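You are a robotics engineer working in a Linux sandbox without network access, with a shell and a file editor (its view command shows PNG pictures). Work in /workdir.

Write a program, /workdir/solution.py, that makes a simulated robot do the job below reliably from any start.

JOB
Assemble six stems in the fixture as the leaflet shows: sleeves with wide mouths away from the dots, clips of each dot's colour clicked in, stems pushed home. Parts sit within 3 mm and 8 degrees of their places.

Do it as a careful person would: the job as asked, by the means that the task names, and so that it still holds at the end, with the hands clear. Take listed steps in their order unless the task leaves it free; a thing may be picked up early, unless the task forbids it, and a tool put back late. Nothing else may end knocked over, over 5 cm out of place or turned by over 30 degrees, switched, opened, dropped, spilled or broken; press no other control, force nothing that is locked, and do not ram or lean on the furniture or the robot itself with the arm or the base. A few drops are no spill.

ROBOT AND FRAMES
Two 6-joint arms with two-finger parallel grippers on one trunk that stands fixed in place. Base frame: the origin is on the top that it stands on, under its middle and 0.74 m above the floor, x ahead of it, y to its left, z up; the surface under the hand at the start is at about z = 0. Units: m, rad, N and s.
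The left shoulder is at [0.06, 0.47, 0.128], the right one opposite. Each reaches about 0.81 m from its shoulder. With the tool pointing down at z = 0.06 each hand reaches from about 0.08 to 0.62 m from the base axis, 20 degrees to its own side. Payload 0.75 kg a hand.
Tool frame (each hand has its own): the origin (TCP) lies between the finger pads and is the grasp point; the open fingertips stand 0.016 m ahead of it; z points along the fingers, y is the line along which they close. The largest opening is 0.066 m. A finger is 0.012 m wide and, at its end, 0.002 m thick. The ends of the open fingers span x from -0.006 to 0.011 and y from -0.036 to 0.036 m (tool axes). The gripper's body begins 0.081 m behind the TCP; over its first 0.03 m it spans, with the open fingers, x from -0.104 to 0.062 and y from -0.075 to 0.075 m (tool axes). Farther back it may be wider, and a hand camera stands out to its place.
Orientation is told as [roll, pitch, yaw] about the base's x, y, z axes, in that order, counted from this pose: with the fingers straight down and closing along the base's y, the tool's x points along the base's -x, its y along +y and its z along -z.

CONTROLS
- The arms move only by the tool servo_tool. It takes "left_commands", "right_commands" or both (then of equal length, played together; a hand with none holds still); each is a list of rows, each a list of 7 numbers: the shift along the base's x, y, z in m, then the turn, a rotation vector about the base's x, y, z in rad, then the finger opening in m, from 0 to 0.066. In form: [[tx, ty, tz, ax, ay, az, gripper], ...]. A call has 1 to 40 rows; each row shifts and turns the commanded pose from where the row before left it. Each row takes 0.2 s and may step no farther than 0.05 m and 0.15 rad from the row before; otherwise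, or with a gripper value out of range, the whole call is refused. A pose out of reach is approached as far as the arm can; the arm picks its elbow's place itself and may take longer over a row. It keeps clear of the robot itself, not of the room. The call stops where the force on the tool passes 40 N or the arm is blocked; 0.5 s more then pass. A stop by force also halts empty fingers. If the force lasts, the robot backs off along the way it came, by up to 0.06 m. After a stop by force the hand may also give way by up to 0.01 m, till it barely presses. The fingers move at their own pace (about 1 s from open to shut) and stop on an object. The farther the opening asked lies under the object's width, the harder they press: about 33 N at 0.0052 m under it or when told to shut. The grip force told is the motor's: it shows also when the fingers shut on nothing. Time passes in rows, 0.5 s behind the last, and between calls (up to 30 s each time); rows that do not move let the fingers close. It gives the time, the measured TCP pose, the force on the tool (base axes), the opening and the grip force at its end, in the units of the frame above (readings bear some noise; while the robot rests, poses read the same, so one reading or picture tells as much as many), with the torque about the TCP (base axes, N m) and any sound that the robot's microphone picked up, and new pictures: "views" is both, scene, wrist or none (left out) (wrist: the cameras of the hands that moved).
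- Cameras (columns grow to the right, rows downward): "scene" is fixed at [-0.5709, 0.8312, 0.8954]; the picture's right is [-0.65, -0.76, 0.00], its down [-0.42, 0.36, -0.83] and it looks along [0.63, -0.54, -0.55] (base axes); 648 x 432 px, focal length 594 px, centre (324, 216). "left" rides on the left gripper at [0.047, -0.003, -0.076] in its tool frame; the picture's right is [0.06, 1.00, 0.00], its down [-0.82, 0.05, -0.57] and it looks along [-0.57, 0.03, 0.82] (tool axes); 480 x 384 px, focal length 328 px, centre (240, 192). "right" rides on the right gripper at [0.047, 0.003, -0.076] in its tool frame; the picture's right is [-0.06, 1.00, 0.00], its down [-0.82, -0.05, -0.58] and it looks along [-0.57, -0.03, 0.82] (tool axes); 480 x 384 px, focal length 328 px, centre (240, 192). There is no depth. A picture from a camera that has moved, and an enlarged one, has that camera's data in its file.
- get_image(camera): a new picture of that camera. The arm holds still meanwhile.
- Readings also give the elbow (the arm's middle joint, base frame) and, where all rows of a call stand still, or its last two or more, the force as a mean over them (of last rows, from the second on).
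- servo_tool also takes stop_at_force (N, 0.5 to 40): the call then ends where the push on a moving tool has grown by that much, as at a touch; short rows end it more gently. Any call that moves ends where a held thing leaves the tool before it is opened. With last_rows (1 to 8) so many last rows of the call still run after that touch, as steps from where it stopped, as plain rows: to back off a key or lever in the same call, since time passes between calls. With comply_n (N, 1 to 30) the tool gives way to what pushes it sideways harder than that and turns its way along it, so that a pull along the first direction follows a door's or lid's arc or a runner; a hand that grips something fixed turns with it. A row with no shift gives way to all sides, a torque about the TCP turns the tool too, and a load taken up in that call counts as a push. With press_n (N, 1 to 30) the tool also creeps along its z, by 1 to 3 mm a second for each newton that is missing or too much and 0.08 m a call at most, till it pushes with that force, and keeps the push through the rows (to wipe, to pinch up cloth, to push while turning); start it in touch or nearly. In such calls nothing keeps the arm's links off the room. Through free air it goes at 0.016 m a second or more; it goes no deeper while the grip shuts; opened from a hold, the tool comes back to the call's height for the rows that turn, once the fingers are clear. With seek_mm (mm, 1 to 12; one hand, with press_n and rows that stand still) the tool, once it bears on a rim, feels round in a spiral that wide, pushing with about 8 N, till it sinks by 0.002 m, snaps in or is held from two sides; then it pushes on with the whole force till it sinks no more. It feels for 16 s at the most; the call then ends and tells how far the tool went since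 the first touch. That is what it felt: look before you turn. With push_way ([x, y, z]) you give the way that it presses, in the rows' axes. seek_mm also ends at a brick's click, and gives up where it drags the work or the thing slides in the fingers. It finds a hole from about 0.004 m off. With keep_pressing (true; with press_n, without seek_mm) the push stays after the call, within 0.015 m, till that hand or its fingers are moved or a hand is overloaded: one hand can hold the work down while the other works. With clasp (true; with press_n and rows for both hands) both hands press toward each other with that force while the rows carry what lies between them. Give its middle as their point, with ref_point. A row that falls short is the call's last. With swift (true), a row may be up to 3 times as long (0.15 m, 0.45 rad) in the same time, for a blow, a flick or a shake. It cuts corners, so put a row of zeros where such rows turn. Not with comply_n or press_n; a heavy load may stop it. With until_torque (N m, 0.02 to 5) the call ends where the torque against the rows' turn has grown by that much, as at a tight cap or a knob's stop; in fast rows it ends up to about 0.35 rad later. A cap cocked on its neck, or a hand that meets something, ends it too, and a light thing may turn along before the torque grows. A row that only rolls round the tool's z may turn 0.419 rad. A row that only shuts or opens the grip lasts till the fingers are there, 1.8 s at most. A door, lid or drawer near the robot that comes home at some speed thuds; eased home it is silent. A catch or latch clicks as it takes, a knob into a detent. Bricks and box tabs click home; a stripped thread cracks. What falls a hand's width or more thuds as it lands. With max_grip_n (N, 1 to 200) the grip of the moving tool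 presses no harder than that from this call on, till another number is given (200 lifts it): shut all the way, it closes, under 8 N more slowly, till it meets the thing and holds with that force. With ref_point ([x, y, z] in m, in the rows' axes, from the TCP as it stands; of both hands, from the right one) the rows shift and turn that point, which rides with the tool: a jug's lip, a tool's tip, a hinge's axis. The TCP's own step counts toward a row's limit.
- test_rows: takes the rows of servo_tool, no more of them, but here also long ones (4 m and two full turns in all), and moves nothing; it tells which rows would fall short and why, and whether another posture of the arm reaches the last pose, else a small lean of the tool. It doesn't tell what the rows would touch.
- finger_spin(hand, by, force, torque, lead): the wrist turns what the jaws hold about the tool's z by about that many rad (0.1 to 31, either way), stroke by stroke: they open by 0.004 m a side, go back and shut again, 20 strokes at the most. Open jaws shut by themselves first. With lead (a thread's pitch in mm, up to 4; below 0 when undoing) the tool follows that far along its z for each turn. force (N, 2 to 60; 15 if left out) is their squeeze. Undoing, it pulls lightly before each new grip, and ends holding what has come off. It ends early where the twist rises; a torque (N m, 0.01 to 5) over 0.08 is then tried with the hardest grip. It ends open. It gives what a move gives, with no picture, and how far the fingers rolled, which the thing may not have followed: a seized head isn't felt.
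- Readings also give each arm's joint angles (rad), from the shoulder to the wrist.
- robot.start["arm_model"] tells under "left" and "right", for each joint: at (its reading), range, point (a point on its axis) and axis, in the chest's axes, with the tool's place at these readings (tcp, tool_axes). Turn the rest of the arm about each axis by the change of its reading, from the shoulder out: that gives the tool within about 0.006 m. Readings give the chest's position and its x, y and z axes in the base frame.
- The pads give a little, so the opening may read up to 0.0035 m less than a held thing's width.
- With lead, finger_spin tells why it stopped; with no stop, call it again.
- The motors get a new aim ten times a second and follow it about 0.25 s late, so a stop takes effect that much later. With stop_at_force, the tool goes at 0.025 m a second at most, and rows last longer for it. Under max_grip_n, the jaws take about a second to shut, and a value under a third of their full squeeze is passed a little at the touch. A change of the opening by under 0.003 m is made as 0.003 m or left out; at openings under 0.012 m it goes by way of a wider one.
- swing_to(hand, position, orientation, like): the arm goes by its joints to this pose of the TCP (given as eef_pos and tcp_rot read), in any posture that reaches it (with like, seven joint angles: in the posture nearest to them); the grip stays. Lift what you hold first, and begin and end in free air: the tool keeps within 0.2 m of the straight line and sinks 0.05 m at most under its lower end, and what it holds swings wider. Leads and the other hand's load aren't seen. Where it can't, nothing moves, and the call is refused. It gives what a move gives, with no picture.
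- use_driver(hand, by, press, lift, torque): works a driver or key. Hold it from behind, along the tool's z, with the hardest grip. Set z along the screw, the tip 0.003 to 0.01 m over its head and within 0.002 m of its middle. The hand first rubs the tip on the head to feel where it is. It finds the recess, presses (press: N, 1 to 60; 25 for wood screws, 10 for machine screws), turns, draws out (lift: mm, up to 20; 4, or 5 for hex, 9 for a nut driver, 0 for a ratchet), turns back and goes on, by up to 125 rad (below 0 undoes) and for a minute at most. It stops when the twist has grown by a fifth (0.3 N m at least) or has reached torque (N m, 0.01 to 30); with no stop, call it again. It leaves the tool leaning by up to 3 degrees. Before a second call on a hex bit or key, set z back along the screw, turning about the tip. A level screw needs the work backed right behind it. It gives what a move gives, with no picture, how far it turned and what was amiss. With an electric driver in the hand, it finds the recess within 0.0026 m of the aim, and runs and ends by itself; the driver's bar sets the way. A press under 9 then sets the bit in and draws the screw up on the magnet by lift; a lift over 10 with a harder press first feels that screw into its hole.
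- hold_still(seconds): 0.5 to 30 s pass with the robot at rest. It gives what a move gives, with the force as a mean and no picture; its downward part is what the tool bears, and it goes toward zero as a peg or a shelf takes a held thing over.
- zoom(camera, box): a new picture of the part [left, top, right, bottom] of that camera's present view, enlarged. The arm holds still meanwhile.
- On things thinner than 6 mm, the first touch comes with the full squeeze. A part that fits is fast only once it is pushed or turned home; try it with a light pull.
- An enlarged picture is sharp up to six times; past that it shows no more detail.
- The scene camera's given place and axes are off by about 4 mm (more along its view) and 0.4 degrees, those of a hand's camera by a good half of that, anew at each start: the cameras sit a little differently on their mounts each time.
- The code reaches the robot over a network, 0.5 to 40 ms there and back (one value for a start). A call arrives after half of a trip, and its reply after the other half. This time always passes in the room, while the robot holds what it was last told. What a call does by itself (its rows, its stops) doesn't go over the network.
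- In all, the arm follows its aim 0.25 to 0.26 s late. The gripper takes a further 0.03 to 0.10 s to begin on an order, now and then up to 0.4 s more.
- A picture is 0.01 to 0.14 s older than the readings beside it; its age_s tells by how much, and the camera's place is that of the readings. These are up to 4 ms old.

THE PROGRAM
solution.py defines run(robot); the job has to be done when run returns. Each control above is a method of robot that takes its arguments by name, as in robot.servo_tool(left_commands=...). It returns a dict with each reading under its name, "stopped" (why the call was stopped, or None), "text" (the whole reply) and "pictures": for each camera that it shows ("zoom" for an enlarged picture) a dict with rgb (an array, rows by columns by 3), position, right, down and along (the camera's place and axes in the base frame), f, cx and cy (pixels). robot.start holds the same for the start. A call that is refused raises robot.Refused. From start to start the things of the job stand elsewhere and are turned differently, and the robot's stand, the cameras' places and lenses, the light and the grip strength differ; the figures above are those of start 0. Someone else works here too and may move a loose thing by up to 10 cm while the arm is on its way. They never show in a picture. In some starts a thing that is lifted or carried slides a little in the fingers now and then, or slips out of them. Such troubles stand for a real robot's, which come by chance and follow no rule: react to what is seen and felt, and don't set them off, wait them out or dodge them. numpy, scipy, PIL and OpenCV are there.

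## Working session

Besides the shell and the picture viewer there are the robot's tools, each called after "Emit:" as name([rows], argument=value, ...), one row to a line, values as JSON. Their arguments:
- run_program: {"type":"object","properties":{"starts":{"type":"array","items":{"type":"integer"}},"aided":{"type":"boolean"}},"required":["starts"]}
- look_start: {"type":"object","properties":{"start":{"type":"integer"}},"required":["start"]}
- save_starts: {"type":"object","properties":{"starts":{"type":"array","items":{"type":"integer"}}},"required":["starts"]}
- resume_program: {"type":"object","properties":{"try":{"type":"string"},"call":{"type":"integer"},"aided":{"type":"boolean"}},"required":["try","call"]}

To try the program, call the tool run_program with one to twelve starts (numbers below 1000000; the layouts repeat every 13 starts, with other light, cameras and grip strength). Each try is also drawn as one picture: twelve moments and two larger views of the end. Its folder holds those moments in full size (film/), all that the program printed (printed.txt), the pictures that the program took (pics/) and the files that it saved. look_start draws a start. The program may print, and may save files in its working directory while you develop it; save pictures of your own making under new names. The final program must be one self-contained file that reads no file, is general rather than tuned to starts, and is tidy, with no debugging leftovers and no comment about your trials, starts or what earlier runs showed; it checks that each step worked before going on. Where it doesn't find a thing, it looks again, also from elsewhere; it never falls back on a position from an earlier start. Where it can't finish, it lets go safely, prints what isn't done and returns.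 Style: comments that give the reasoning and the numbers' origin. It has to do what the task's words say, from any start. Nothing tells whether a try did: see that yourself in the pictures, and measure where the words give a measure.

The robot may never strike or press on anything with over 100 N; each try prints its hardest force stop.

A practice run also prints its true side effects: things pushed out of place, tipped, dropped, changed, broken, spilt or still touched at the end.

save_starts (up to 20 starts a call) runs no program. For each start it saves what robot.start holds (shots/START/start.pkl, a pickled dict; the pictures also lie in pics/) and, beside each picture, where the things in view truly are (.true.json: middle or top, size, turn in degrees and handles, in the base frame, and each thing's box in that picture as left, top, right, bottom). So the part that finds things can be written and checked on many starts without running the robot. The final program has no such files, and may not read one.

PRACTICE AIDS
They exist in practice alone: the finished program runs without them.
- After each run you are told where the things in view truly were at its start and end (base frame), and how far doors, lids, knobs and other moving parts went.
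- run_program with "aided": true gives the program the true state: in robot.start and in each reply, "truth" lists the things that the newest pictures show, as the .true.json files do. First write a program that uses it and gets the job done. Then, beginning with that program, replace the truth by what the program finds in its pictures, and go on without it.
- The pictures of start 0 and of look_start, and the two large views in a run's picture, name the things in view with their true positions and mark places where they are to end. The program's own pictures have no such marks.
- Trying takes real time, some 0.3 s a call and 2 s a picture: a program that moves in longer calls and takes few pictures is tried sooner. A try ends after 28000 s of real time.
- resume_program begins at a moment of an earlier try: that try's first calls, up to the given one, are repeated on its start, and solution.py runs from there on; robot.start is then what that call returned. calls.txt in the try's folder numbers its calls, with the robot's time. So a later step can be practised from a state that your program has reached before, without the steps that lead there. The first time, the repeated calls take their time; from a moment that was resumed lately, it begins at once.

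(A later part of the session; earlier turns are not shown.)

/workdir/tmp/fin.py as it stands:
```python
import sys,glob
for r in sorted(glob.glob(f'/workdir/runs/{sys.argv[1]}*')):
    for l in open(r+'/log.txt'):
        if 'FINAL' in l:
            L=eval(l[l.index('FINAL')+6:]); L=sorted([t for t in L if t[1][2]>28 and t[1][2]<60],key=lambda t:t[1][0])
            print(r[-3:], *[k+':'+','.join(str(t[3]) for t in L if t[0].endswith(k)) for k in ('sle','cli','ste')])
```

Emit:
run_program(starts=[141,143,151,152,153,154,155,157,158,159,160,161], aided=true)

```text
start 141: the program ran to its end; ended at 1233 s after 828 calls; force stops 0; side effects: none; picture: runs/054_start141/film.png
truly, at the start (base frame, m): large grey sleeve middle [0.286, -0.317, 0.013], turned -89.0 degrees; thick orange stem middle [0.12, 0.106, 0.006], turned -109.0 degrees; large grey sleeve middle [0.424, -0.494, 0.013], turned 14.0 degrees; thick orange stem middle [0.139, 0.348, 0.006], turned -1.0 degrees; large grey sleeve middle [0.314, -0.17, 0.013], turned 106.0 degrees; thick orange stem middle [0.298, 0.337, 0.006], turned -89.0 degrees; large grey sleeve middle [0.412, -0.265, 0.013], turned -111.0 degrees; thick orange stem middle [0.376, 0.203, 0.006], turned -83.0 degrees; large grey sleeve middle [0.112, -0.124, 0.013], turned -170.0 degrees; thick orange stem middle [0.489, 0.347, 0.006], turned -96.0 degrees; large grey sleeve middle [0.538, -0.355, 0.013], turned -140.0 degrees; thick orange stem middle [0.439, 0.307, 0.006], turned -91.0 degrees; clip board middle [0.202, -0.318, 0.008], turned -89.0 degrees
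truly, at the end (base frame, m): large grey sleeve middle [0.292, 0.001, 0.043], turned -90.0 degrees; thick orange stem middle [0.194, -0.031, 0.04], turned -90.0 degrees; large grey sleeve middle [0.244, 0.001, 0.043], turned -90.0 degrees; thick orange stem middle [0.387, -0.031, 0.04], turned -90.0 degrees; large grey sleeve middle [0.388, 0.001, 0.043], turned -90.0 degrees; thick orange stem middle [0.436, -0.031, 0.04], turned -90.0 degrees; large grey sleeve middle [0.339, 0.001, 0.043], turned -90.0 degrees; thick orange stem middle [0.244, -0.031, 0.04], turned -90.0 degrees; large grey sleeve middle [0.194, 0.001, 0.043], turned -90.0 degrees; thick orange stem middle [0.34, -0.031, 0.04], turned -90.0 degrees; large grey sleeve middle [0.436, 0.001, 0.043], turned -90.0 degrees; thick orange stem middle [0.292, -0.031, 0.04], turned -90.0 degrees; red clip middle [0.436, -0.002, 0.055], turned -92.0 degrees; blue clip middle [0.339, -0.002, 0.055], turned -89.0 degrees; green clip middle [0.388, -0.002, 0.055], turned -91.0 degrees; blue clip middle [0.244, -0.002, 0.055], turned -91.0 degrees
Bay 1: the clip has not clicked in.
All six stems are assembled.

start 143: the program ran to its end; ended at 1190 s after 772 calls; force stops 0; side effects: none; picture: runs/054_start143/film.png
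truly, at the start (base frame, m): large grey sleeve middle [0.15, -0.043, 0.013], turned -97.0 degrees; thick orange stem middle [0.12, 0.244, 0.006], turned -117.0 degrees; large grey sleeve middle [0.324, -0.347, 0.013], turned 94.0 degrees; thick orange stem middle [0.29, 0.396, 0.006], turned -93.0 degrees; large grey sleeve middle [0.423, -0.181, 0.013], turned 158.0 degrees; thick orange stem middle [0.339, 0.298, 0.006], turned -86.0 degrees; large grey sleeve middle [0.091, -0.27, 0.013], turned 151.0 degrees; thick orange stem middle [0.387, 0.274, 0.006], turned -94.0 degrees; large grey sleeve middle [0.515, -0.309, 0.013], turned -99.0 degrees; thick orange stem middle [0.432, 0.308, 0.006], turned -90.0 degrees; large grey sleeve middle [0.434, -0.407, 0.013], turned -80.0 degrees; thick orange stem middle [0.557, 0.338, 0.006], turned 38.0 degrees; red clip middle [0.255, -0.164, 0.02], turned -93.0 degrees; blue clip middle [0.251, -0.24, 0.02], turned -93.0 degrees; green clip middle [0.247, -0.316, 0.02], turned -93.0 degrees; blue clip middle [0.249, -0.278, 0.02], turned -93.0 degrees
truly, at the end (base frame, m): large grey sleeve middle [0.246, 0.001, 0.043], turned -90.0 degrees; thick orange stem middle [0.485, -0.031, 0.04], turned -90.0 degrees; large grey sleeve middle [0.438, 0.001, 0.043], turned -90.0 degrees; thick orange stem middle [0.39, -0.031, 0.04], turned -90.0 degrees; large grey sleeve middle [0.293, 0.001, 0.043], turned -90.0 degrees; thick orange stem middle [0.437, -0.031, 0.04], turned -90.0 degrees; large grey sleeve middle [0.486, 0.001, 0.043], turned -90.0 degrees; thick orange stem middle [0.341, -0.031, 0.04], turned -90.0 degrees; large grey sleeve middle [0.342, 0.001, 0.043], turned -90.0 degrees; thick orange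 stem middle [0.293, -0.031, 0.04], turned -90.0 degrees; large grey sleeve middle [0.389, 0.001, 0.043], turned -90.0 degrees; thick orange stem middle [0.245, -0.031, 0.04], turned -90.0 degrees; red clip middle [0.246, -0.002, 0.055], turned -90.0 degrees; blue clip middle [0.389, -0.002, 0.055], turned -89.0 degrees; green clip middle [0.342, -0.002, 0.055], turned -91.0 degrees; blue clip middle [0.293, -0.002, 0.055], turned -93.0 degrees
Bay 1: the sleeve is caught on the posts.
All six stems are assembled.

start 151: the program ran to its end; ended at 1236 s after 797 calls; force stops 0; side effects: none; picture: runs/054_start151/film.png
truly, at the start (base frame, m): large grey sleeve middle [0.124, -0.053, 0.013], turned -92.0 degrees; thick orange stem middle [0.063, 0.258, 0.006], turned 161.0 degrees; large grey sleeve middle [0.513, -0.408, 0.013], turned 169.0 degrees; thick orange stem middle [0.483, 0.341, 0.006], turned 94.0 degrees; large grey sleeve middle [0.233, -0.137, 0.013], turned 1.0 degrees; thick orange stem middle [0.258, 0.307, 0.006], turned 86.0 degrees; large grey sleeve middle [0.412, -0.297, 0.013], turned -10.0 degrees; thick orange stem middle [0.352, 0.381, 0.006], turned -80.0 degrees; large grey sleeve middle [0.365, -0.173, 0.013], turned 132.0 degrees; thick orange stem middle [0.242, 0.121, 0.006], turned -167.0 degrees; large grey sleeve middle [-0.014, -0.213, 0.013], turned -111.0 degrees; thick orange stem middle [0.421, 0.288, 0.006], turned -90.0 degrees; clip board middle [0.211, -0.293, 0.008], turned -87.0 degrees
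truly, at the end (base frame, m): large grey sleeve middle [0.243, 0.001, 0.043], turned -90.0 degrees; thick orange stem middle [0.291, -0.031, 0.04], turned -90.0 degrees; large grey sleeve middle [0.292, 0.001, 0.043], turned -90.0 degrees; thick orange stem middle [0.242, -0.031, 0.04], turned -90.0 degrees; large grey sleeve middle [0.196, 0.001, 0.043], turned -90.0 degrees; thick orange stem middle [0.435, -0.031, 0.04], turned -90.0 degrees; large grey sleeve middle [0.339, 0.001, 0.043], turned -90.0 degrees; thick orange stem middle [0.388, -0.031, 0.04], turned -90.0 degrees; large grey sleeve middle [0.388, 0.001, 0.043], turned -90.0 degrees; thick orange stem middle [0.196, -0.031, 0.04], turned -90.0 degrees; large grey sleeve middle [0.435, 0.001, 0.043], turned -90.0 degrees; thick orange stem middle [0.339, -0.031, 0.04], turned -90.0 degrees; red clip middle [0.196, -0.002, 0.055], turned -89.0 degrees; blue clip middle [0.339, -0.002, 0.055], turned -90.0 degrees; green clip middle [0.292, -0.002, 0.055], turned -90.0 degrees; blue clip middle [0.243, -0.002, 0.055], turned -90.0 degrees
Bay 3: the right arm did not get there.
All six stems are assembled.

start 152: the program ran to its end; ended at 1271 s after 850 calls; force stops 0; side effects: none; picture: runs/054_start152/film.png
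truly, at the start (base frame, m): large grey sleeve middle [0.327, -0.224, 0.013], turned -85.0 degrees; thick orange stem middle [0.268, 0.287, 0.006], turned -93.0 degrees; large grey sleeve middle [0.478, -0.308, 0.013], turned 92.0 degrees; thick orange stem middle [0.078, 0.176, 0.006], turned -110.0 degrees; large grey sleeve middle [0.433, -0.175, 0.013], turned 3.0 degrees; thick orange stem middle [0.338, 0.295, 0.006], turned -75.0 degrees; large grey sleeve middle [0.069, -0.139, 0.013], turned -172.0 degrees; thick orange stem middle [0.287, 0.117, 0.006], turned -169.0 degrees; large grey sleeve middle [0.581, -0.301, 0.013], turned -158.0 degrees; thick orange stem middle [0.457, 0.25, 0.006], turned -83.0 degrees; large grey sleeve middle [0.493, -0.45, 0.013], turned -60.0 degrees; thick orange stem middle [0.564, 0.396, 0.006], turned -67.0 degrees; clip board middle [0.25, -0.268, 0.008], turned -93.0 degrees; cordless inspection lamp middle [0.101, 0.739, 0.238], turned -145.0 degrees
truly, at the end (base frame, m): large grey sleeve middle [0.486, 0.001, 0.043], turned -90.0 degrees; thick orange stem middle [0.293, -0.031, 0.04], turned -90.0 degrees; large grey sleeve middle [0.438, 0.001, 0.043], turned -90.0 degrees; thick orange stem middle [0.487, -0.032, 0.04], turned -90.0 degrees; large grey sleeve middle [0.389, 0.001, 0.043], turned -90.0 degrees; thick orange stem middle [0.437, -0.032, 0.04], turned -90.0 degrees; large grey sleeve middle [0.245, 0.001, 0.043], turned -90.0 degrees; thick orange stem middle [0.245, -0.031, 0.04], turned -90.0 degrees; large grey sleeve middle [0.293, 0.001, 0.043], turned -90.0 degrees; thick orange stem middle [0.388, -0.031, 0.04], turned -90.0 degrees; large grey sleeve middle [0.341, 0.001, 0.043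], turned -90.0 degrees; thick orange stem middle [0.341, -0.031, 0.04], turned -90.0 degrees; red clip middle [0.245, -0.002, 0.055], turned -90.0 degrees; blue clip middle [0.293, -0.002, 0.055], turned -90.0 degrees; green clip middle [0.438, -0.002, 0.055], turned -90.0 degrees; red clip middle [0.486, -0.002, 0.055], turned -91.0 degrees
Bay 3: the clip has not clicked in.
Bay 4: the stem is stuck.
All six stems are assembled.

start 153: the program ran to its end; ended at 1236 s after 811 calls; force stops 0; side effects: none; picture: runs/054_start153/film.png
truly, at the start (base frame, m): large grey sleeve middle [0.437, -0.165, 0.013], turned 161.0 degrees; thick orange stem middle [0.165, 0.208, 0.006], turned -171.0 degrees; large grey sleeve middle [0.443, -0.481, 0.013], turned 164.0 degrees; thick orange stem middle [0.18, 0.32, 0.006], turned -170.0 degrees; large grey sleeve middle [0.577, -0.33, 0.013], turned 145.0 degrees; thick orange stem middle [0.352, 0.216, 0.006], turned -88.0 degrees; large grey sleeve middle [0.332, -0.372, 0.013], turned -23.0 degrees; thick orange stem middle [0.61, 0.337, 0.006], turned -61.0 degrees; large grey sleeve middle [0.378, -0.253, 0.013], turned -3.0 degrees; thick orange stem middle [0.425, 0.277, 0.006], turned -79.0 degrees; large grey sleeve middle [0.259, -0.463, 0.013], turned -7.0 degrees; thick orange stem middle [0.491, 0.27, 0.006], turned -87.0 degrees; red clip middle [0.155, -0.206, 0.02], turned -80.0 degrees; blue clip middle [0.168, -0.281, 0.02], turned -80.0 degrees; red clip middle [0.161, -0.244, 0.02], turned -80.0 degrees; cordless inspection lamp middle [0.101, 0.739, 0.238], turned -145.0 degrees
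truly, at the end (base frame, m): large grey sleeve middle [0.246, 0.001, 0.043], turned -90.0 degrees; thick orange stem middle [0.485, -0.031, 0.04], turned -90.0 degrees; large grey sleeve middle [0.294, 0.001, 0.043], turned -90.0 degrees; thick orange stem middle [0.246, -0.031, 0.04], turned -90.0 degrees; large grey sleeve middle [0.437, 0.001, 0.043], turned -90.0 degrees; thick orange stem middle [0.437, -0.031, 0.04], turned -90.0 degrees; large grey sleeve middle [0.485, 0.001, 0.043], turned -90.0 degrees; thick orange stem middle [0.39, -0.031, 0.04], turned -90.0 degrees; large grey sleeve middle [0.39, 0.001, 0.043], turned -90.0 degrees; thick orange stem middle [0.342, -0.031, 0.04], turned -90.0 degrees; large grey sleeve middle [0.342, 0.001, 0.043], turned -90.0 degrees; thick orange stem middle [0.293, -0.031, 0.04], turned -90.0 degrees; red clip middle [0.485, -0.002, 0.055], turned -90.0 degrees; blue clip middle [0.294, -0.002, 0.055], turned -90.0 degrees; green clip middle [0.342, -0.002, 0.055], turned -89.0 degrees; blue clip middle [0.39, -0.002, 0.055], turned -91.0 degrees
All six stems are assembled.

start 154: the program ran to its end; ended at 1152 s after 779 calls; force stops 0; side effects: none; picture: runs/054_start154/film.png
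truly, at the start (base frame, m): large grey sleeve middle [0.286, -0.317, 0.013], turned -89.0 degrees; thick orange stem middle [0.12, 0.106, 0.006], turned -109.0 degrees; large grey sleeve middle [0.424, -0.494, 0.013], turned 14.0 degrees; thick orange stem middle [0.139, 0.348, 0.006], turned -1.0 degrees; large grey sleeve middle [0.314, -0.17, 0.013], turned 106.0 degrees; thick orange stem middle [0.298, 0.337, 0.006], turned -89.0 degrees; large grey sleeve middle [0.412, -0.265, 0.013], turned -111.0 degrees; thick orange stem middle [0.376, 0.203, 0.006], turned -83.0 degrees; large grey sleeve middle [0.112, -0.124, 0.013], turned -170.0 degrees; thick orange stem middle [0.489, 0.347, 0.006], turned -96.0 degrees; large grey sleeve middle [0.538, -0.356, 0.013], turned -140.0 degrees; thick orange stem middle [0.439, 0.307, 0.006], turned -91.0 degrees; clip board middle [0.202, -0.318, 0.008], turned -89.0 degrees
truly, at the end (base frame, m): large grey sleeve middle [0.291, 0.001, 0.043], turned -90.0 degrees; thick orange stem middle [0.196, -0.031, 0.04], turned -90.0 degrees; large grey sleeve middle [0.243, 0.001, 0.043], turned -90.0 degrees; thick orange stem middle [0.436, -0.032, 0.04], turned -90.0 degrees; large grey sleeve middle [0.386, 0.001, 0.043], turned -90.0 degrees; thick orange stem middle [0.244, -0.031, 0.04], turned -90.0 degrees; large grey sleeve middle [0.339, 0.001, 0.043], turned -90.0 degrees; thick orange stem middle [0.291, -0.031, 0.04], turned -90.0 degrees; large grey sleeve middle [0.195, 0.001, 0.043], turned -90.0 degrees; thick orange stem middle [0.386, -0.031, 0.04], turned -90.0 degrees; large grey sleeve middle [0.436, 0.001, 0.043], turned -90.0 degrees; thick orange stem middle [0.339, -0.031, 0.04], turned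 -90.0 degrees; red clip middle [0.436, -0.002, 0.055], turned -91.0 degrees; blue clip middle [0.339, -0.002, 0.055], turned -90.0 degrees; green clip middle [0.386, -0.002, 0.055], turned -91.0 degrees; blue clip middle [0.243, -0.002, 0.055], turned -91.0 degrees
All six stems are assembled.

start 155: the program ran to its end; ended at 1303 s after 864 calls; force stops 0; side effects: none; picture: runs/054_start155/film.png
truly, at the start (base frame, m): large grey sleeve middle [0.16, 0.09, 0.013], turned 22.0 degrees; thick orange stem middle [0.231, 0.296, 0.006], turned -92.0 degrees; large grey sleeve middle [0.21, -0.442, 0.013], turned -69.0 degrees; thick orange stem middle [0.286, 0.333, 0.006], turned -87.0 degrees; large grey sleeve middle [0.442, -0.167, 0.013], turned 39.0 degrees; thick orange stem middle [0.131, 0.272, 0.006], turned -109.0 degrees; large grey sleeve middle [0.382, -0.389, 0.013], turned 80.0 degrees; thick orange stem middle [0.342, 0.348, 0.006], turned -94.0 degrees; large grey sleeve middle [0.515, -0.35, 0.013], turned 2.0 degrees; thick orange stem middle [0.419, 0.236, 0.006], turned -90.0 degrees; large grey sleeve middle [0.479, -0.439, 0.013], turned -148.0 degrees; thick orange stem middle [0.55, 0.424, 0.006], turned -7.0 degrees; cordless inspection lamp middle [0.1, 0.739, 0.238], turned -145.0 degrees; clip board middle [0.146, -0.231, 0.008], turned -73.0 degrees
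truly, at the end (base frame, m): large grey sleeve middle [0.246, 0.001, 0.043], turned -90.0 degrees; thick orange stem middle [0.247, -0.031, 0.04], turned -90.0 degrees; large grey sleeve middle [0.437, 0.001, 0.043], turned -90.0 degrees; thick orange stem middle [0.292, -0.031, 0.04], turned -90.0 degrees; large grey sleeve middle [0.293, 0.001, 0.043], turned -90.0 degrees; thick orange stem middle [0.485, -0.031, 0.04], turned -90.0 degrees; large grey sleeve middle [0.388, 0.001, 0.043], turned -90.0 degrees; thick orange stem middle [0.436, -0.031, 0.04], turned -90.0 degrees; large grey sleeve middle [0.342, 0.001, 0.043], turned -90.0 degrees; thick orange stem middle [0.388, -0.031, 0.04], turned -90.0 degrees; large grey sleeve middle [0.485, 0.001, 0.043], turned -90.0 degrees; thick orange stem middle [0.342, -0.031, 0.04], turned -90.0 degrees; red clip middle [0.246, -0.002, 0.055], turned -91.0 degrees; blue clip middle [0.388, -0.002, 0.055], turned -89.0 degrees; green clip middle [0.437, -0.002, 0.055], turned -90.0 degrees; blue clip middle [0.293, -0.002, 0.055], turned -88.0 degrees
Bay 1: the sleeve is caught on the posts.
All six stems are assembled.

start 157: the program ran to its end; ended at 1328 s after 876 calls; force stops 0; side effects: none; picture: runs/054_start157/film.png
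truly, at the start (base frame, m): large grey sleeve middle [0.074, -0.227, 0.013], turned -80.0 degrees; thick orange stem middle [0.154, 0.187, 0.006], turned 85.0 degrees; large grey sleeve middle [0.488, -0.247, 0.013], turned 178.0 degrees; thick orange stem middle [0.256, 0.203, 0.006], turned -73.0 degrees; large grey sleeve middle [0.308, -0.311, 0.013], turned 91.0 degrees; thick orange stem middle [0.324, 0.309, 0.006], turned -88.0 degrees; large grey sleeve middle [0.451, -0.364, 0.013], turned -81.0 degrees; thick orange stem middle [0.372, 0.349, 0.006], turned -86.0 degrees; large grey sleeve middle [0.455, -0.14, 0.013], turned -10.0 degrees; thick orange stem middle [0.42, 0.225, 0.006], turned -92.0 degrees; large grey sleeve middle [0.246, -0.498, 0.013], turned -120.0 degrees; thick orange stem middle [0.598, 0.341, 0.006], turned -114.0 degrees; red clip middle [0.242, -0.184, 0.02], turned -92.0 degrees; blue clip middle [0.239, -0.26, 0.02], turned -92.0 degrees; green clip middle [0.236, -0.336, 0.02], turned -92.0 degrees; blue clip middle [0.237, -0.298, 0.02], turned -92.0 degrees
truly, at the end (base frame, m): large grey sleeve middle [0.485, 0.001, 0.043], turned -90.0 degrees; thick orange stem middle [0.246, -0.031, 0.04], turned -90.0 degrees; large grey sleeve middle [0.341, 0.001, 0.043], turned -90.0 degrees; thick orange stem middle [0.294, -0.031, 0.04], turned -90.0 degrees; large grey sleeve middle [0.437, 0.001, 0.043], turned -90.0 degrees; thick orange stem middle [0.39, -0.032, 0.04], turned -90.0 degrees; large grey sleeve middle [0.39, 0.001, 0.043], turned -90.0 degrees; thick orange stem middle [0.437, -0.031, 0.04], turned -90.0 degrees; large grey sleeve middle [0.245, 0.001, 0.043], turned -90.0 degrees; thick orange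 stem middle [0.342, -0.031, 0.04], turned -90.0 degrees; large grey sleeve middle [0.294, 0.001, 0.043], turned -90.0 degrees; thick orange stem middle [0.486, -0.031, 0.04], turned -91.0 degrees; red clip middle [0.485, -0.002, 0.055], turned -91.0 degrees; blue clip middle [0.39, -0.002, 0.055], turned -90.0 degrees; green clip middle [0.341, -0.002, 0.055], turned -91.0 degrees; blue clip middle [0.294, -0.002, 0.055], turned -93.0 degrees
Bay 5: the sleeve does not sit in its cradle.
Bay 2: the clip has not clicked in.
Bay 2: the clip has not clicked in.
Bay 2: the fingers did not close on the blue clip.
Bay 2: the fingers did not close on the blue clip.
All six stems are assembled.

start 158: the program ran to its end; ended at 1174 s after 791 calls; force stops 0; side effects: none; picture: runs/054_start158/film.png
truly, at the start (base frame, m): large grey sleeve middle [0.073, -0.16, 0.013], turned 55.0 degrees; thick orange stem middle [0.043, 0.183, 0.006], turned -173.0 degrees; large grey sleeve middle [0.438, -0.38, 0.013], turned 99.0 degrees; thick orange stem middle [0.231, 0.299, 0.006], turned -88.0 degrees; large grey sleeve middle [0.361, -0.236, 0.013], turned 166.0 degrees; thick orange stem middle [0.272, 0.311, 0.006], turned -92.0 degrees; large grey sleeve middle [0.269, -0.23, 0.013], turned -86.0 degrees; thick orange stem middle [0.335, 0.272, 0.006], turned -91.0 degrees; large grey sleeve middle [0.3, -0.131, 0.013], turned 11.0 degrees; thick orange stem middle [0.174, 0.379, 0.006], turned -92.0 degrees; large grey sleeve middle [0.307, -0.378, 0.013], turned 96.0 degrees; thick orange stem middle [0.519, 0.357, 0.006], turned 52.0 degrees; clip board middle [0.207, -0.294, 0.008], turned -91.0 degrees; cordless inspection lamp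 middle [0.051, 0.739, 0.238], turned -145.0 degrees
truly, at the end (base frame, m): large grey sleeve middle [0.244, 0.001, 0.043], turned -90.0 degrees; thick orange stem middle [0.195, -0.031, 0.04], turned -90.0 degrees; large grey sleeve middle [0.339, 0.001, 0.043], turned -90.0 degrees; thick orange stem middle [0.245, -0.031, 0.04], turned -90.0 degrees; large grey sleeve middle [0.434, 0.001, 0.043], turned -90.0 degrees; thick orange stem middle [0.291, -0.031, 0.04], turned -90.0 degrees; large grey sleeve middle [0.388, 0.001, 0.043], turned -90.0 degrees; thick orange stem middle [0.388, -0.032, 0.04], turned -90.0 degrees; large grey sleeve middle [0.195, 0.001, 0.043], turned -90.0 degrees; thick orange stem middle [0.434, -0.031, 0.04], turned -90.0 degrees; large grey sleeve middle [0.291, 0.001, 0.043], turned -90.0 degrees; thick orange stem middle [0.34, -0.031, 0.04], turned -90.0 degrees; red clip middle [0.195, -0.002, 0.055], turned -92.0 degrees; blue clip middle [0.339, -0.002, 0.055], turned -90.0 degrees; green clip middle [0.388, -0.002, 0.055], turned -92.0 degrees; blue clip middle [0.244, -0.002, 0.055], turned -90.0 degrees
All six stems are assembled.

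start 159: the program ran to its end; ended at 1545 s after 985 calls; force stops 0; side effects: none; picture: runs/054_start159/film.png
truly, at the start (base frame, m): large grey sleeve middle [0.507, -0.415, 0.013], turned -106.0 degrees; thick orange stem middle [0.267, 0.216, 0.006], turned -79.0 degrees; large grey sleeve middle [0.285, -0.46, 0.013], turned 99.0 degrees; thick orange stem middle [0.106, 0.294, 0.006], turned -112.0 degrees; large grey sleeve middle [0.368, -0.251, 0.013], turned -110.0 degrees; thick orange stem middle [0.325, 0.276, 0.006], turned -88.0 degrees; large grey sleeve middle [0.409, -0.4, 0.013], turned -53.0 degrees; thick orange stem middle [0.38, 0.224, 0.006], turned -85.0 degrees; large grey sleeve middle [0.638, -0.296, 0.013], turned -16.0 degrees; thick orange stem middle [0.447, 0.331, 0.006], turned -94.0 degrees; large grey sleeve middle [0.444, -0.265, 0.013], turned -91.0 degrees; thick orange stem middle [0.64, 0.337, 0.006], turned -54.0 degrees; red clip middle [0.115, -0.199, 0.02], turned -70.0 degrees; clip board middle [0.147, -0.288, 0.008], turned -70.0 degrees
truly, at the end (base frame, m): large grey sleeve middle [0.294, 0.001, 0.043], turned -90.0 degrees; thick orange stem middle [0.246, -0.031, 0.04], turned -90.0 degrees; large grey sleeve middle [0.245, 0.001, 0.043], turned -90.0 degrees; thick orange stem middle [0.485, -0.031, 0.04], turned -90.0 degrees; large grey sleeve middle [0.436, 0.001, 0.043], turned -90.0 degrees; thick orange stem middle [0.436, -0.032, 0.04], turned -90.0 degrees; large grey sleeve middle [0.341, 0.001, 0.043], turned -90.0 degrees; thick orange stem middle [0.294, -0.031, 0.04], turned -90.0 degrees; large grey sleeve middle [0.485, 0.001, 0.043], turned -90.0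 degrees; thick orange stem middle [0.342, -0.031, 0.04], turned -90.0 degrees; large grey sleeve middle [0.389, 0.001, 0.043], turned -90.0 degrees; thick orange stem middle [0.388, -0.031, 0.04], turned -90.0 degrees; red clip middle [0.245, -0.002, 0.055], turned -91.0 degrees; blue clip middle [0.294, -0.002, 0.055], turned -90.0 degrees; green clip middle [0.341, -0.002, 0.055], turned -90.0 degrees; blue clip middle [0.389, -0.002, 0.055], turned -92.0 degrees
Bay 3: the sleeve does not sit in its cradle.
Bay 4: the sleeve does not sit in its cradle.
All six stems are assembled.

start 160: the program ran to its end; ended at 2000 s after 1290 calls; force stops 1, the hardest at 40 N; side effects: none; picture: runs/054_start160/film.png
truly, at the start (base frame, m): large grey sleeve middle [0.272, -0.191, 0.013], turned -84.0 degrees; thick orange stem middle [0.206, 0.293, 0.006], turned -91.0 degrees; large grey sleeve middle [0.0, -0.272, 0.013], turned 98.0 degrees; thick orange stem middle [0.245, 0.305, 0.006], turned -90.0 degrees; large grey sleeve middle [0.494, -0.407, 0.013], turned 162.0 degrees; thick orange stem middle [0.097, 0.195, 0.006], turned 130.0 degrees; large grey sleeve middle [0.405, -0.497, 0.013], turned -14.0 degrees; thick orange stem middle [0.312, 0.252, 0.006], turned -93.0 degrees; large grey sleeve middle [0.389, -0.231, 0.013], turned -32.0 degrees; thick orange stem middle [0.374, 0.32, 0.006], turned -95.0 degrees; large grey sleeve middle [0.294, -0.335, 0.013], turned 179.0 degrees; thick orange stem middle [0.483, 0.374, 0.006], turned 114.0 degrees; red clip middle [0.183, -0.178, 0.02], turned -93.0 degrees; clip board middle [0.178, -0.272, 0.008], turned -93.0 degrees
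truly, at the end (base frame, m): large grey sleeve middle [0.386, 0.001, 0.043], turned -90.0 degrees; thick orange stem middle [0.385, -0.031, 0.04], turned -90.0 degrees; large grey sleeve middle [0.435, 0.001, 0.043], turned -90.0 degrees; thick orange stem middle [0.436, -0.031, 0.04], turned -90.0 degrees; large grey sleeve middle [0.291, 0.001, 0.043], turned -90.0 degrees; thick orange stem middle [0.195, -0.031, 0.04], turned -90.0 degrees; large grey sleeve middle [0.195, 0.001, 0.043], turned -90.0 degrees; thick orange stem middle [0.34, -0.031, 0.04], turned -90.0 degrees; large grey sleeve middle [0.34, 0.001, 0.043], turned -90.0 degrees; thick orange stem middle [0.291, -0.031, 0.04], turned -90.0 degrees; large grey sleeve middle [0.242, 0.001, 0.043], turned -90.0 degrees; thick orange stem middle [0.242, -0.031, 0.04], turned -90.0 degrees; red clip middle [0.435, -0.002, 0.055], turned -90.0 degrees; blue clip middle [0.34, -0.002, 0.055], turned -92.0 degrees; green clip middle [0.291, -0.002, 0.055], turned -86.0 degrees; blue clip middle [0.242, -0.002, 0.055], turned -90.0 degrees
Bay 1: the fingers did not close on the red clip.
Bay 1: the clip has not clicked in.
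Bay 1: the fingers did not close on the red clip.
Bay 1: the left arm was stopped.
Bay 1: the stem has slipped out.
Bay 6: the sleeve has slipped out.
Bay 6: the sleeve has slipped out.
Bay 6: the clip has not clicked in.
Bay 5: the stem is stuck.
Bay 5: the stem is stuck.
Bay 6: the sleeve does not sit in its cradle.
All six stems are assembled.

start 161: the program ran to its end; ended at 1131 s after 775 calls; force stops 0; side effects: none; picture: runs/054_start161/film.png
truly, at the start (base frame, m): large grey sleeve middle [0.366, -0.23, 0.013], turned -104.0 degrees; thick orange stem middle [0.153, 0.221, 0.006], turned -61.0 degrees; large grey sleeve middle [0.311, -0.489, 0.013], turned 24.0 degrees; thick orange stem middle [0.271, 0.249, 0.006], turned -100.0 degrees; large grey sleeve middle [0.263, -0.361, 0.013], turned 73.0 degrees; thick orange stem middle [0.551, 0.349, 0.006], turned 43.0 degrees; large grey sleeve middle [0.333, -0.357, 0.013], turned -93.0 degrees; thick orange stem middle [0.335, 0.223, 0.006], turned -96.0 degrees; large grey sleeve middle [0.458, -0.407, 0.013], turned 95.0 degrees; thick orange stem middle [0.391, 0.304, 0.006], turned -87.0 degrees; large grey sleeve middle [0.498, -0.278, 0.013], turned 176.0 degrees; thick orange stem middle [0.43, 0.306, 0.006], turned -90.0 degrees; red clip middle [0.187, -0.164, 0.02], turned -100.0 degrees; blue clip middle [0.174, -0.239, 0.02], turned -100.0 degrees; green clip middle [0.16, -0.314, 0.02], turned -100.0 degrees; blue clip middle [0.167, -0.276, 0.02], turned -100.0 degrees
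truly, at the end (base frame, m): large grey sleeve middle [0.436, 0.001, 0.043], turned -90.0 degrees; thick orange stem middle [0.435, -0.031, 0.04], turned -90.0 degrees; large grey sleeve middle [0.291, 0.001, 0.043], turned -90.0 degrees; thick orange stem middle [0.195, -0.031, 0.04], turned -90.0 degrees; large grey sleeve middle [0.243, 0.001, 0.043], turned -90.0 degrees; thick orange stem middle [0.291, -0.031, 0.04], turned -90.0 degrees; large grey sleeve middle [0.34, 0.001, 0.043], turned -90.0 degrees; thick orange stem middle [0.241, -0.031, 0.04], turned -90.0 degrees; large grey sleeve middle [0.388, 0.001, 0.043], turned -90.0 degrees; thick orange stem middle [0.389, -0.031, 0.04], turned -90.0 degrees; large grey sleeve middle [0.195, 0.001, 0.043], turned -90.0 degrees; thick orange stem middle [0.34, -0.031, 0.04], turned -90.0 degrees; red clip middle [0.195, -0.002, 0.055], turned -88.0 degrees; blue clip middle [0.34, -0.002, 0.055], turned -90.0 degrees; green clip middle [0.388, -0.002, 0.055], turned -89.0 degrees; blue clip middle [0.243, -0.002, 0.055], turned -91.0 degrees
All six stems are assembled.
```

```bash
cd /workdir && python3 tmp/fin.py 054; python3 tmp/push.py 054 | cut -c1-150; grep -c ERROR runs/054*/log.txt | tr '\n' ' ' | sed 's/runs.054_start//g;s/.log.txt//g'; echo; grep -E "STEP|MISHAP|CHOSE" runs/054_start160/log.txt | cut -c1-170 | head -60
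```

```text
141 sle:0,0,0,0,0,0 cli:0,0,0,0 ste:0,0,0,0,0,0
143 sle:0,0,0,0,0,0 cli:0,0,0,0 ste:0,0,0,0,0,0
151 sle:0,0,0,0,0,0 cli:0,0,0,0 ste:0,0,0,0,0,0
152 sle:0,0,0,0,0,0 cli:0,0,0,0 ste:0,0,0,0,0,0
153 sle:0,0,0,0,0,0 cli:0,0,0,0 ste:0,0,0,0,0,0
154 sle:0,0,0,0,0,0 cli:0,0,0,0 ste:0,0,0,0,0,0
155 sle:0,0,0,0,0,0 cli:0,0,0,0 ste:0,0,0,0,0,0
157 sle:0,0,0,0,0,0 cli:0,0,0,0 ste:0,0,0,0,0,0
158 sle:0,0,0,0,0,0 cli:0,0,0,0 ste:0,0,0,0,0,0
159 sle:0,0,0,0,0,0 cli:0,0,0,0 ste:0,0,0,5,0,0
160 sle:0,0,0,0,0,0 cli:0,0,0,0 ste:0,0,0,0,0,90
161 sle:0,0,0,0,0,0 cli:0,0,0,0 ste:0,0,0,0,0,0
aim-bay, off before, felt dx, lean dx, felt y, lean y, lean dz, roll
1 2 [ -0.5   2.3  41.9   1.3 287.2   1.5  -9.    0.8] [0.  0.  0.  0.1 0.  0.2 2.  0. ] min [287.2   1.4] max [287.2   1.7]
2 1 [  -0.3    2.2 -154.5    0.8  451.9  290.3   -3.7   -0.4] [0. 0. 0. 0. 0. 0. 0. 0.] min [451.9 290.3] max [451.9 290.3]
3 5 [ -0.6   0.4  57.5   0.8 301.5  73.5  -7.8   0.8] [  0.1   0.7  89.5   0.2 194.6 142.1   2.3   0.3] min [123.9   2.3] max [656.7 357.6]
4 6 [  -0.6    0.7 -169.2    0.7  182.3    1.1   -9.4    0.7] [ 0.   0.2 58.1  0.4 45.9  0.4  1.5  0.1] min [129.9   0.6] max [227.6   1.6]
141:0 143:0 151:0 152:0 153:0 154:0 155:0 157:0 158:0 159:0 160:0 161:0 
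[66 162s] STEP sleeve 0 real 542s
[66 162s]  CHOSE ('sleeve', '(85.5,-497.5,12.5|0.0,0.0,-13.9)', 'right', 6.2, '(0.1,0.0,-5.3|0.0,8.0,0.0)', 'square')
[91 229s] STEP clip 0 real 727s
[91 229s]  CHOSE ('red clip', '(-133.6,-218.3,20.0|0.0,0.0,-94.7)', 'right', 2.1, '(0.0,0.0,-2.0|0.0,0.0,0.0)', 'square')
[103 246s] MISHAP the fingers did not close on the red clip
[109 251s]  CHOSE ('red clip', '(-134.7,-216.8,20.0|0.0,0.0,-93.0)', 'right', 3.4, '(-0.7,0.0,-1.3|0.0,-8.0,180.0)', 'square')
[131 280s] MISHAP the clip has not clicked in
[133 281s]  CHOSE ('red clip', '(-120.1,-0.2,57.4|6.4,-5.7,-88.9)', 'left', 0.1, '(1.4,0.0,-0.6|0.0,-16.0,0.0)', 'square')
[143 303s] MISHAP the fingers did not close on the red clip
[145 305s]  CHOSE ('red clip', '(-121.1,-0.6,57.4|3.6,8.4,-85.9)', 'right', 0.0, '(-2.0,0.0,-0.0|0.0,-23.0,180.0)', 'square')
[182 356s] STEP stem 0 real 848s
[182 356s]  CHOSE ('stem', '(-69.4,298.4,5.5|0.0,0.0,-90.1)', 'left', 6.6, '(-48.7,0.0,-3.2|0.0,-9.0,0.0)', 'square')
[200 382s] MISHAP the left arm was stopped
[203 386s] MISHAP the stem has slipped out
[209 393s]  CHOSE ('stem', '(-219.6,194.5,5.5|0.0,0.0,129.7)', 'left', 4.1, '(-48.3,0.0,-3.0|0.0,-12.0,0.0)', 'square')
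[213 407s]  CHOSE ('stem', '(-219.8,195.1,5.5|0.0,0.0,129.6)', 'left', 7.1, '(-27.5,0.0,-2.5|0.0,-18.0,0.0)', 'square')
[263 470s] STEP sleeve 1 real 965s
[263 470s]  CHOSE ('sleeve', '(-26.3,-340.3,12.5|0.0,0.0,178.7)', 'right', 1.3, '(1.6,0.0,-6.0|0.0,0.0,180.0)', 'square')
[287 508s] STEP sleeve 2 real 1001s
[287 508s]  CHOSE ('sleeve', '(174.4,-407.8,12.5|0.0,0.0,161.4)', 'right', 0.0, '(1.6,0.0,-6.0|0.0,0.0,180.0)', 'square')
[310 544s] STEP sleeve 3 real 1041s
[310 544s]  CHOSE ('sleeve', '(66.8,-237.3,12.5|0.0,0.0,-33.1)', 'right', 0.0, '(0.1,0.0,-5.3|0.0,8.0,0.0)', 'square')
[336 583s] STEP sleeve 4 real 1073s
[336 583s]  CHOSE ('sleeve', '(-48.1,-195.1,12.5|0.0,0.0,-82.7)', 'right', 0.0, '(-1.4,0.0,-4.6|0.0,16.0,0.0)', 'square')
[362 619s] STEP sleeve 5 real 1108s
[362 619s]  CHOSE ('sleeve', '(-312.7,-273.9,12.5|0.0,0.0,98.5)', 'right', 15.9, '(1.6,-1.0,1.0|45.0,0.0,0.0)', 'SHUNT')
[373 644s] MISHAP the sleeve has slipped out
[377 650s]  CHOSE ('sleeve', '(-338.4,-272.4,12.5|0.0,0.0,98.3)', 'right', 19.1, '(1.6,-1.9,1.9|46.0,-10.5,-10.7)', 'SHUNT')
[386 669s] MISHAP the sleeve has slipped out
[390 675s]  CHOSE ('sleeve', '(-337.3,-269.4,12.5|0.0,0.0,101.9)', 'right', 21.4, '(1.6,-1.9,1.9|46.0,-10.5,-10.7)', 'SHUNT')
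[409 712s]  CHOSE ('sleeve', '(-25.3,-248.6,13.2|-42.0,0.0,102.6)', 'right', 5.6, '(1.6,-1.1,-1.7|-33.0,0.0,0.0)', 'SHUNT')
[432 743s]  CHOSE ('sleeve', '(-43.7,-253.7,12.5|0.0,0.0,102.1)', 'right', 0.2, '(-2.7,0.0,-4.0|0.0,-23.0,180.0)', 'square')
[456 782s] STEP clip 1 real 1262s
[456 782s]  CHOSE ('blue clip', '(-141.9,-296.0,20.0|0.0,0.0,-92.5)', 'right', 4.2, '(1.4,-0.0,-0.6|0.0,16.0,180.0)', 'square')
[488 822s] STEP clip 2 real 1289s
[488 822s]  CHOSE ('green clip', '(-139.7,-330.9,20.0|0.0,0.0,-92.4)', 'right', 2.3, '(2.3,-0.0,0.3|0.0,28.0,180.0)', 'SHUNT')
[506 847s]  CHOSE ('green clip', '(-65.7,-293.0,3.5|0.0,0.0,-93.6)', 'right', 1.7, '(0.7,-0.0,-1.3|0.0,8.0,180.0)', 'square')
[538 884s] STEP clip 3 real 1329s
[538 884s]  CHOSE ('blue clip', '(-136.6,-255.2,20.0|0.0,0.0,-93.1)', 'right', 4.3, '(0.0,0.0,-2.0|0.0,0.0,180.0)', 'square')
[567 918s] STEP clip 4 real 1351s
[567 918s]  CHOSE None
[592 960s]  CHOSE None
[609 992s]  CHOSE ('green clip', '(-141.9,-368.0,20.0|0.0,0.0,-93.0)', 'right', 5.4, '(2.3,-0.0,0.3|0.0,28.0,180.0)', 'SHUNT')
[627 1018s]  CHOSE ('green clip', '(-67.7,-400.9,3.5|0.0,0.0,-93.4)', 'right', 2.9, '(-0.7,0.0,-1.3|0.0,8.0,0.0)', 'square')
[661 1068s] STEP clip 5 real 1444s
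[661 1068s]  CHOSE ('red clip', '(-131.5,-181.6,20.0|0.0,0.0,-94.4)', 'right', 4.7, '(-1.4,0.0,-0.6|0.0,16.0,0.0)', 'square')
[689 1101s] MISHAP the clip has not clicked in
[691 1102s]  CHOSE ('red clip', '(119.7,-2.9,57.4|-11.7,-2.9,-89.4)', 'right', 0.0, '(-2.5,0.0,0.5|0.0,30.0,0.0)', 'square')
[724 1146s] STEP stem 1 real 1496s
[724 1146s]  CHOSE ('stem', '(167.5,375.1,5.5|0.0,0.0,113.8)', 'left', 0.0, '(-48.3,0.0,-3.0|0.0,-12.0,0.0)', 'square')
[774 1217s] STEP stem 2 real 1531s
[774 1217s]  CHOSE ('stem', '(59.6,315.3,5.5|0.0,0.0,-94.9)', 'left', 0.0, '(-48.3,0.0,-3.0|0.0,-12.0,0.0)', 'square')
[822 1280s] STEP stem 3 real 1563s
[822 1280s]  CHOSE ('stem', '(-1.6,244.8,5.5|0.0,0.0,-92.6)', 'left', 0.0, '(-48.3,0.0,-3.0|0.0,-12.0,0.0)', 'square')
[870 1341s] STEP stem 4 real 1593s
[870 1341s]  CHOSE ('stem', '(-109.8,287.8,5.5|0.0,0.0,-91.2)', 'left', 1.7, '(-14.1,0.0,-2.7|0.0,15.0,0.0)', 'SHUNT')
[893 1370s]  CHOSE ('stem', '(-108.0,265.9,5.5|0.0,0.0,-120.9)', 'left', 1.7, '(-46.7,0.0,-2.0|0.0,-24.0,0.0)', 'square')
[898 1376s]  CHOSE ('stem', '(-114.7,251.1,5.5|0.0,0.0,-120.4)', 'left', 2.6, '(-46.7,0.0,-2.0|0.0,-24.0,0.0)', 'square')
[929 1414s] MISHAP the stem is stuck
[947 1438s] MISHAP the stem is stuck
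```

```bash
cd /workdir && awk -F'[][]' '{split($2,x," "); if (x[1]>=929) print}' runs/054_start160/log.txt | grep -E "STEP|MISHAP|CHOSE|TRUE|located \([^0]|lean" | cut -c1-170
```

```text
[929 1414s] MISHAP the stem is stuck
[933 1418s]   located (71.4,-0.5,42.8|1.5,0.6,-89.9) score 0.53 hand (76.5,67.0,88.8|-0.3,-19.7,-90.2)
[937 1424s]   located (71.7,-0.3,42.6|1.4,0.3,-90.0) score 0.68 hand (69.5,221.8,45.5|-0.2,-16.8,-90.6)
[947 1438s] MISHAP the stem is stuck
[957 1451s]  CHOSE ('stem', '(74.4,195.2,5.5|0.0,0.0,-59.6)', 'left', 0.0, '(-48.3,0.0,-3.0|0.0,-12.0,0.0)', 'square')
[960 1454s]   located (60.6,218.6,5.5|-0.0,-0.1,119.6) score 0.54 hand (41.9,253.5,87.5|-0.1,-11.8,-59.9)
[960 1454s]  CHOSE ('stem', '(60.6,218.6,5.5|0.0,0.0,119.6)', 'left', 1.3, '(-48.3,0.0,-3.0|0.0,-12.0,0.0)', 'square')
[962 1460s]   located (58.9,221.2,5.5|-0.1,-0.0,-60.4) score 0.81 hand (96.1,160.5,87.9|0.6,-14.3,119.6)
[962 1460s]  CHOSE ('stem', '(58.9,221.2,5.5|0.0,0.0,-60.4)', 'left', 0.0, '(-48.3,0.0,-3.0|0.0,-12.0,0.0)', 'square')
[964 1467s]   located (58.5,222.7,5.5|-0.0,0.1,-60.3) score 0.79 hand (25.8,278.5,99.4|-0.9,-8.7,-60.1)
[966 1469s]   located (57.1,224.0,5.5|-0.0,0.2,-60.5) score 0.76 hand (31.8,272.2,28.4|-0.2,-11.4,-60.4)
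[979 1482s]   located (72.7,-0.5,42.7|0.9,0.1,-89.9) score 0.74 hand (77.9,58.2,83.3|-0.6,-11.3,-90.1)
[983 1488s]   located (72.6,-0.4,42.6|0.4,0.1,-89.8) score 0.72 hand (72.0,225.4,37.4|0.1,-13.0,-90.6)
[1006 1519s]   lean [ 0. -7.  0.] (73.8,80.3,33.6|0.2,-19.9,-89.5)
[1010 1523s]   located (72.7,0.2,42.9|1.2,0.0,-90.0) score 0.66 hand (75.2,72.5,86.9|-0.2,-19.9,-90.0)
[1010 1523s]   TRUE [('sleeve', [388, 1, 43], -90.0, 0), ('stem', [387, -31, 40], -90.0, 0)]
[1010 1523s]   located (71.9,-33.1,40.3|-1.6,0.3,-89.9) score 0.77 hand (75.2,72.6,86.9|-0.2,-20.0,-90.0)
[1010 1523s] STEP stem 5 real 1683s
[1010 1523s]  CHOSE None
[1012 1528s]  CHOSE ('stem', '(-121.6,174.1,5.5|0.0,0.0,-58.8)', 'left', 4.1, '(-29.2,0.0,-3.5|0.0,-6.0,0.0)', 'square')
[1014 1532s]   located (-120.2,175.3,5.5|-0.0,0.0,-59.7) score 0.88 hand (-142.7,209.3,88.6|1.7,-5.2,-58.5)
[1016 1534s]   located (-121.0,176.7,5.5|-0.0,0.2,-59.7) score 0.89 hand (-135.7,202.8,33.0|-0.1,-6.1,-60.0)
[1029 1548s]   located (119.3,0.5,42.7|-10.5,-0.5,-90.6) score 0.56 hand (123.1,48.9,84.0|-1.2,-5.1,-89.5)
[1033 1554s]   located (119.6,0.4,42.7|-10.2,-0.6,-90.4) score 0.71 hand (122.2,205.8,36.6|-0.0,-7.5,-91.2)
[1035 1556s]   located (119.7,0.4,42.7|-10.0,-0.6,-90.1) score 0.71 hand (121.9,205.3,37.2|0.4,-9.5,-90.3)
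[1059 1586s]   lean [-0. -7.  0.] (121.4,80.0,34.4|0.3,-20.3,-90.0)
[1063 1590s]   located (120.7,0.2,42.8|0.8,-0.0,-90.1) score 0.66 hand (123.2,73.2,89.8|-0.2,-19.8,-90.0)
[1063 1590s]   TRUE [('sleeve', [436, 1, 43], -90.0, 0), ('stem', [435, -31, 40], -90.0, 90), ('clip', [436, -2, 55], -90.0, 0)]
[1063 1590s]   located (119.4,-32.3,40.2|1.4,0.2,-89.6) score 0.58 hand (123.2,73.2,89.8|-0.2,-19.9,-90.0)
[1082 1627s]   lean [-0. -7.  0.] (121.0,79.1,34.9|-0.1,-19.8,-90.1)
[1086 1632s]   located (121.0,-1.1,44.7|24.6,1.1,-90.7) score 0.63 hand (124.6,73.4,90.0|-0.1,-19.8,-90.3)
[1086 1632s] MISHAP the sleeve does not sit in its cradle
[1088 1635s]  CHOSE ('sleeve', '(121.0,-1.1,44.7|24.6,1.1,-90.7)', 'left', 0.5, '(3.1,-0.0,-5.3|0.0,8.0,180.0)', 'square')
[1090 1641s]   located (120.2,-1.9,43.5|19.1,-0.3,-92.4) score 0.67 hand (103.7,3.7,88.9|-22.2,3.7,86.5)
[1092 1657s]   located (120.1,-2.1,44.2|20.1,-0.5,-92.1) score 0.67 hand (112.5,2.2,67.8|-19.1,7.6,85.5)
[1108 1678s]   lean [-0.  2. -4.] (119.0,-3.6,44.6|0.4,15.4,89.4)
[1109 1679s]   lean [-0.  2. -4.] (119.0,-3.5,44.3|0.4,15.4,89.4)
[1110 1680s]   lean [-0.  2. -4.] (118.8,-3.2,43.8|0.5,15.4,89.4)
[1111 1681s]   lean [-0.  2. -4.] (118.3,-3.0,40.0|0.4,14.9,89.3)
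[1116 1686s]   located (119.6,-0.2,42.5|-3.6,-0.1,-90.0) score 0.71 hand (114.5,-6.9,90.2|0.7,15.2,89.2)
[1116 1686s]   TRUE [('sleeve', [434, 2, 43], -90.0, 5), ('stem', [434, -31, 41], -90.0, 85), ('clip', [435, -1, 56], -90.0, 5)]
[1122 1700s]   lean [-0. -7.  0.] (120.3,79.8,33.9|0.2,-20.0,-89.9)
[1126 1704s]   located (119.8,-0.4,42.6|1.1,0.1,-90.0) score 0.67 hand (121.0,70.9,90.8|-0.1,-19.7,-90.0)
[1126 1704s]   TRUE [('sleeve', [435, 1, 43], -90.0, 0), ('stem', [435, -31, 40], -90.0, 90), ('clip', [435, -2, 55], -90.0, 0)]
[1126 1704s]   located (120.5,-33.0,40.0|-0.1,0.2,-90.5) score 0.57 hand (120.9,71.0,90.8|-0.1,-19.8,-90.0)
[1146 1742s]   lean [ 0. -7.  0.] (122.5,79.6,33.2|0.6,-20.4,-90.0)
[1150 1746s]   located (120.1,-0.4,42.7|1.1,-0.0,-90.6) score 0.67 hand (121.4,71.2,89.9|0.1,-19.8,-90.0)
[1150 1746s]   TRUE [('sleeve', [435, 2, 43], -90.0, 0), ('stem', [436, -31, 40], -91.0, 90), ('clip', [435, -1, 55], -91.0, 0)]
[1150 1746s]   located (121.5,-32.7,40.1|0.3,0.1,-91.2) score 0.58 hand (121.4,71.3,89.9|0.1,-19.8,-90.0)
[1168 1782s]   lean [-0. -7.  0.] (120.8,80.0,34.3|0.1,-20.0,-90.6)
[1172 1786s]   located (120.3,-0.6,42.6|0.4,0.0,-90.1) score 0.64 hand (124.5,69.6,89.0|-0.1,-19.7,-90.6)
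[1172 1786s]   TRUE [('sleeve', [435, 1, 43], -90.0, 0), ('stem', [437, -31, 40], -90.0, 100), ('clip', [435, -2, 55], -90.0, 0)]
[1172 1786s]   located (121.2,-33.4,40.1|-0.1,0.0,-90.2) score 0.58 hand (124.5,69.6,89.0|-0.1,-19.7,-90.6)
[1191 1823s]   lean [-0. -7.  0.] (122.0,79.8,33.3|0.2,-20.0,-90.2)
[1195 1828s]   located (120.0,-0.4,42.6|0.8,-0.0,-90.4) score 0.66 hand (124.0,72.4,90.9|-0.2,-19.7,-89.9)
[1195 1828s]   TRUE [('sleeve', [435, 1, 43], -90.0, 0), ('stem', [436, -31, 40], -90.0, 98), ('clip', [435, -2, 55], -91.0, 0)]
[1195 1828s]   located (120.4,-33.0,40.2|0.2,0.0,-90.3) score 0.57 hand (124.0,72.4,90.9|-0.2,-19.7,-89.9)
[1214 1864s]   lean [-0. -7.  0.] (120.1,79.7,32.7|0.1,-19.9,-90.4)
[1218 1869s]   located (120.4,-0.3,42.7|0.9,0.1,-90.2) score 0.67 hand (121.5,70.7,91.1|0.1,-19.8,-90.3)
[1218 1869s]   TRUE [('sleeve', [435, 1, 43], -90.0, 0), ('stem', [436, -31, 40], -90.0, 90), ('clip', [435, -2, 55], -90.0, 0)]
[1218 1869s]   located (120.6,-33.0,40.1|-0.3,0.3,-89.5) score 0.58 hand (121.5,70.8,91.1|0.1,-19.9,-90.3)
[1236 1904s]   lean [-0. -7.  0.] (121.3,79.8,34.9|-0.2,-19.9,-89.9)
[1240 1908s]   located (120.9,-0.5,43.5|5.8,-0.1,-89.9) score 0.69 hand (121.2,72.7,87.7|0.1,-19.7,-90.3)
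[1240 1908s]   TRUE [('sleeve', [436, 1, 43], -90.0, 6), ('stem', [436, -31, 41], -90.0, 96), ('clip', [435, -2, 56], -90.0, 6)]
[1240 1908s]   located (121.8,-32.6,40.9|-1.3,0.1,-90.7) score 0.54 hand (121.2,72.7,87.7|0.1,-19.8,-90.3)
[1262 1949s]   lean [ 0. -7.  0.] (121.6,79.9,33.8|0.3,-20.1,-90.3)
[1266 1954s]   located (119.7,-0.5,42.8|0.9,-0.2,-89.8) score 0.66 hand (122.6,70.0,90.4|-0.3,-19.7,-90.0)
[1266 1954s]   TRUE [('sleeve', [435, 1, 43], -90.0, 0), ('stem', [436, -31, 40], -90.0, 104), ('clip', [435, -2, 55], -90.0, 0)]
[1266 1954s]   located (120.6,-33.1,40.3|0.7,-0.1,-90.1) score 0.59 hand (122.6,70.0,90.4|-0.3,-19.7,-90.0)
[1284 1990s]   lean [ 0. -7.  0.] (123.1,79.6,33.1|0.3,-20.6,-89.5)
[1288 1994s]   located (120.4,-0.6,42.7|0.8,-0.0,-90.0) score 0.66 hand (119.8,71.7,89.5|0.2,-19.9,-90.1)
[1288 1994s]   TRUE [('sleeve', [435, 1, 43], -90.0, 0), ('stem', [436, -31, 40], -90.0, 90), ('clip', [435, -2, 55], -90.0, 0)]
[1288 1994s]   located (120.5,-32.9,40.2|-0.3,0.0,-89.8) score 0.56 hand (119.8,71.7,89.5|0.2,-19.9,-90.1)
```

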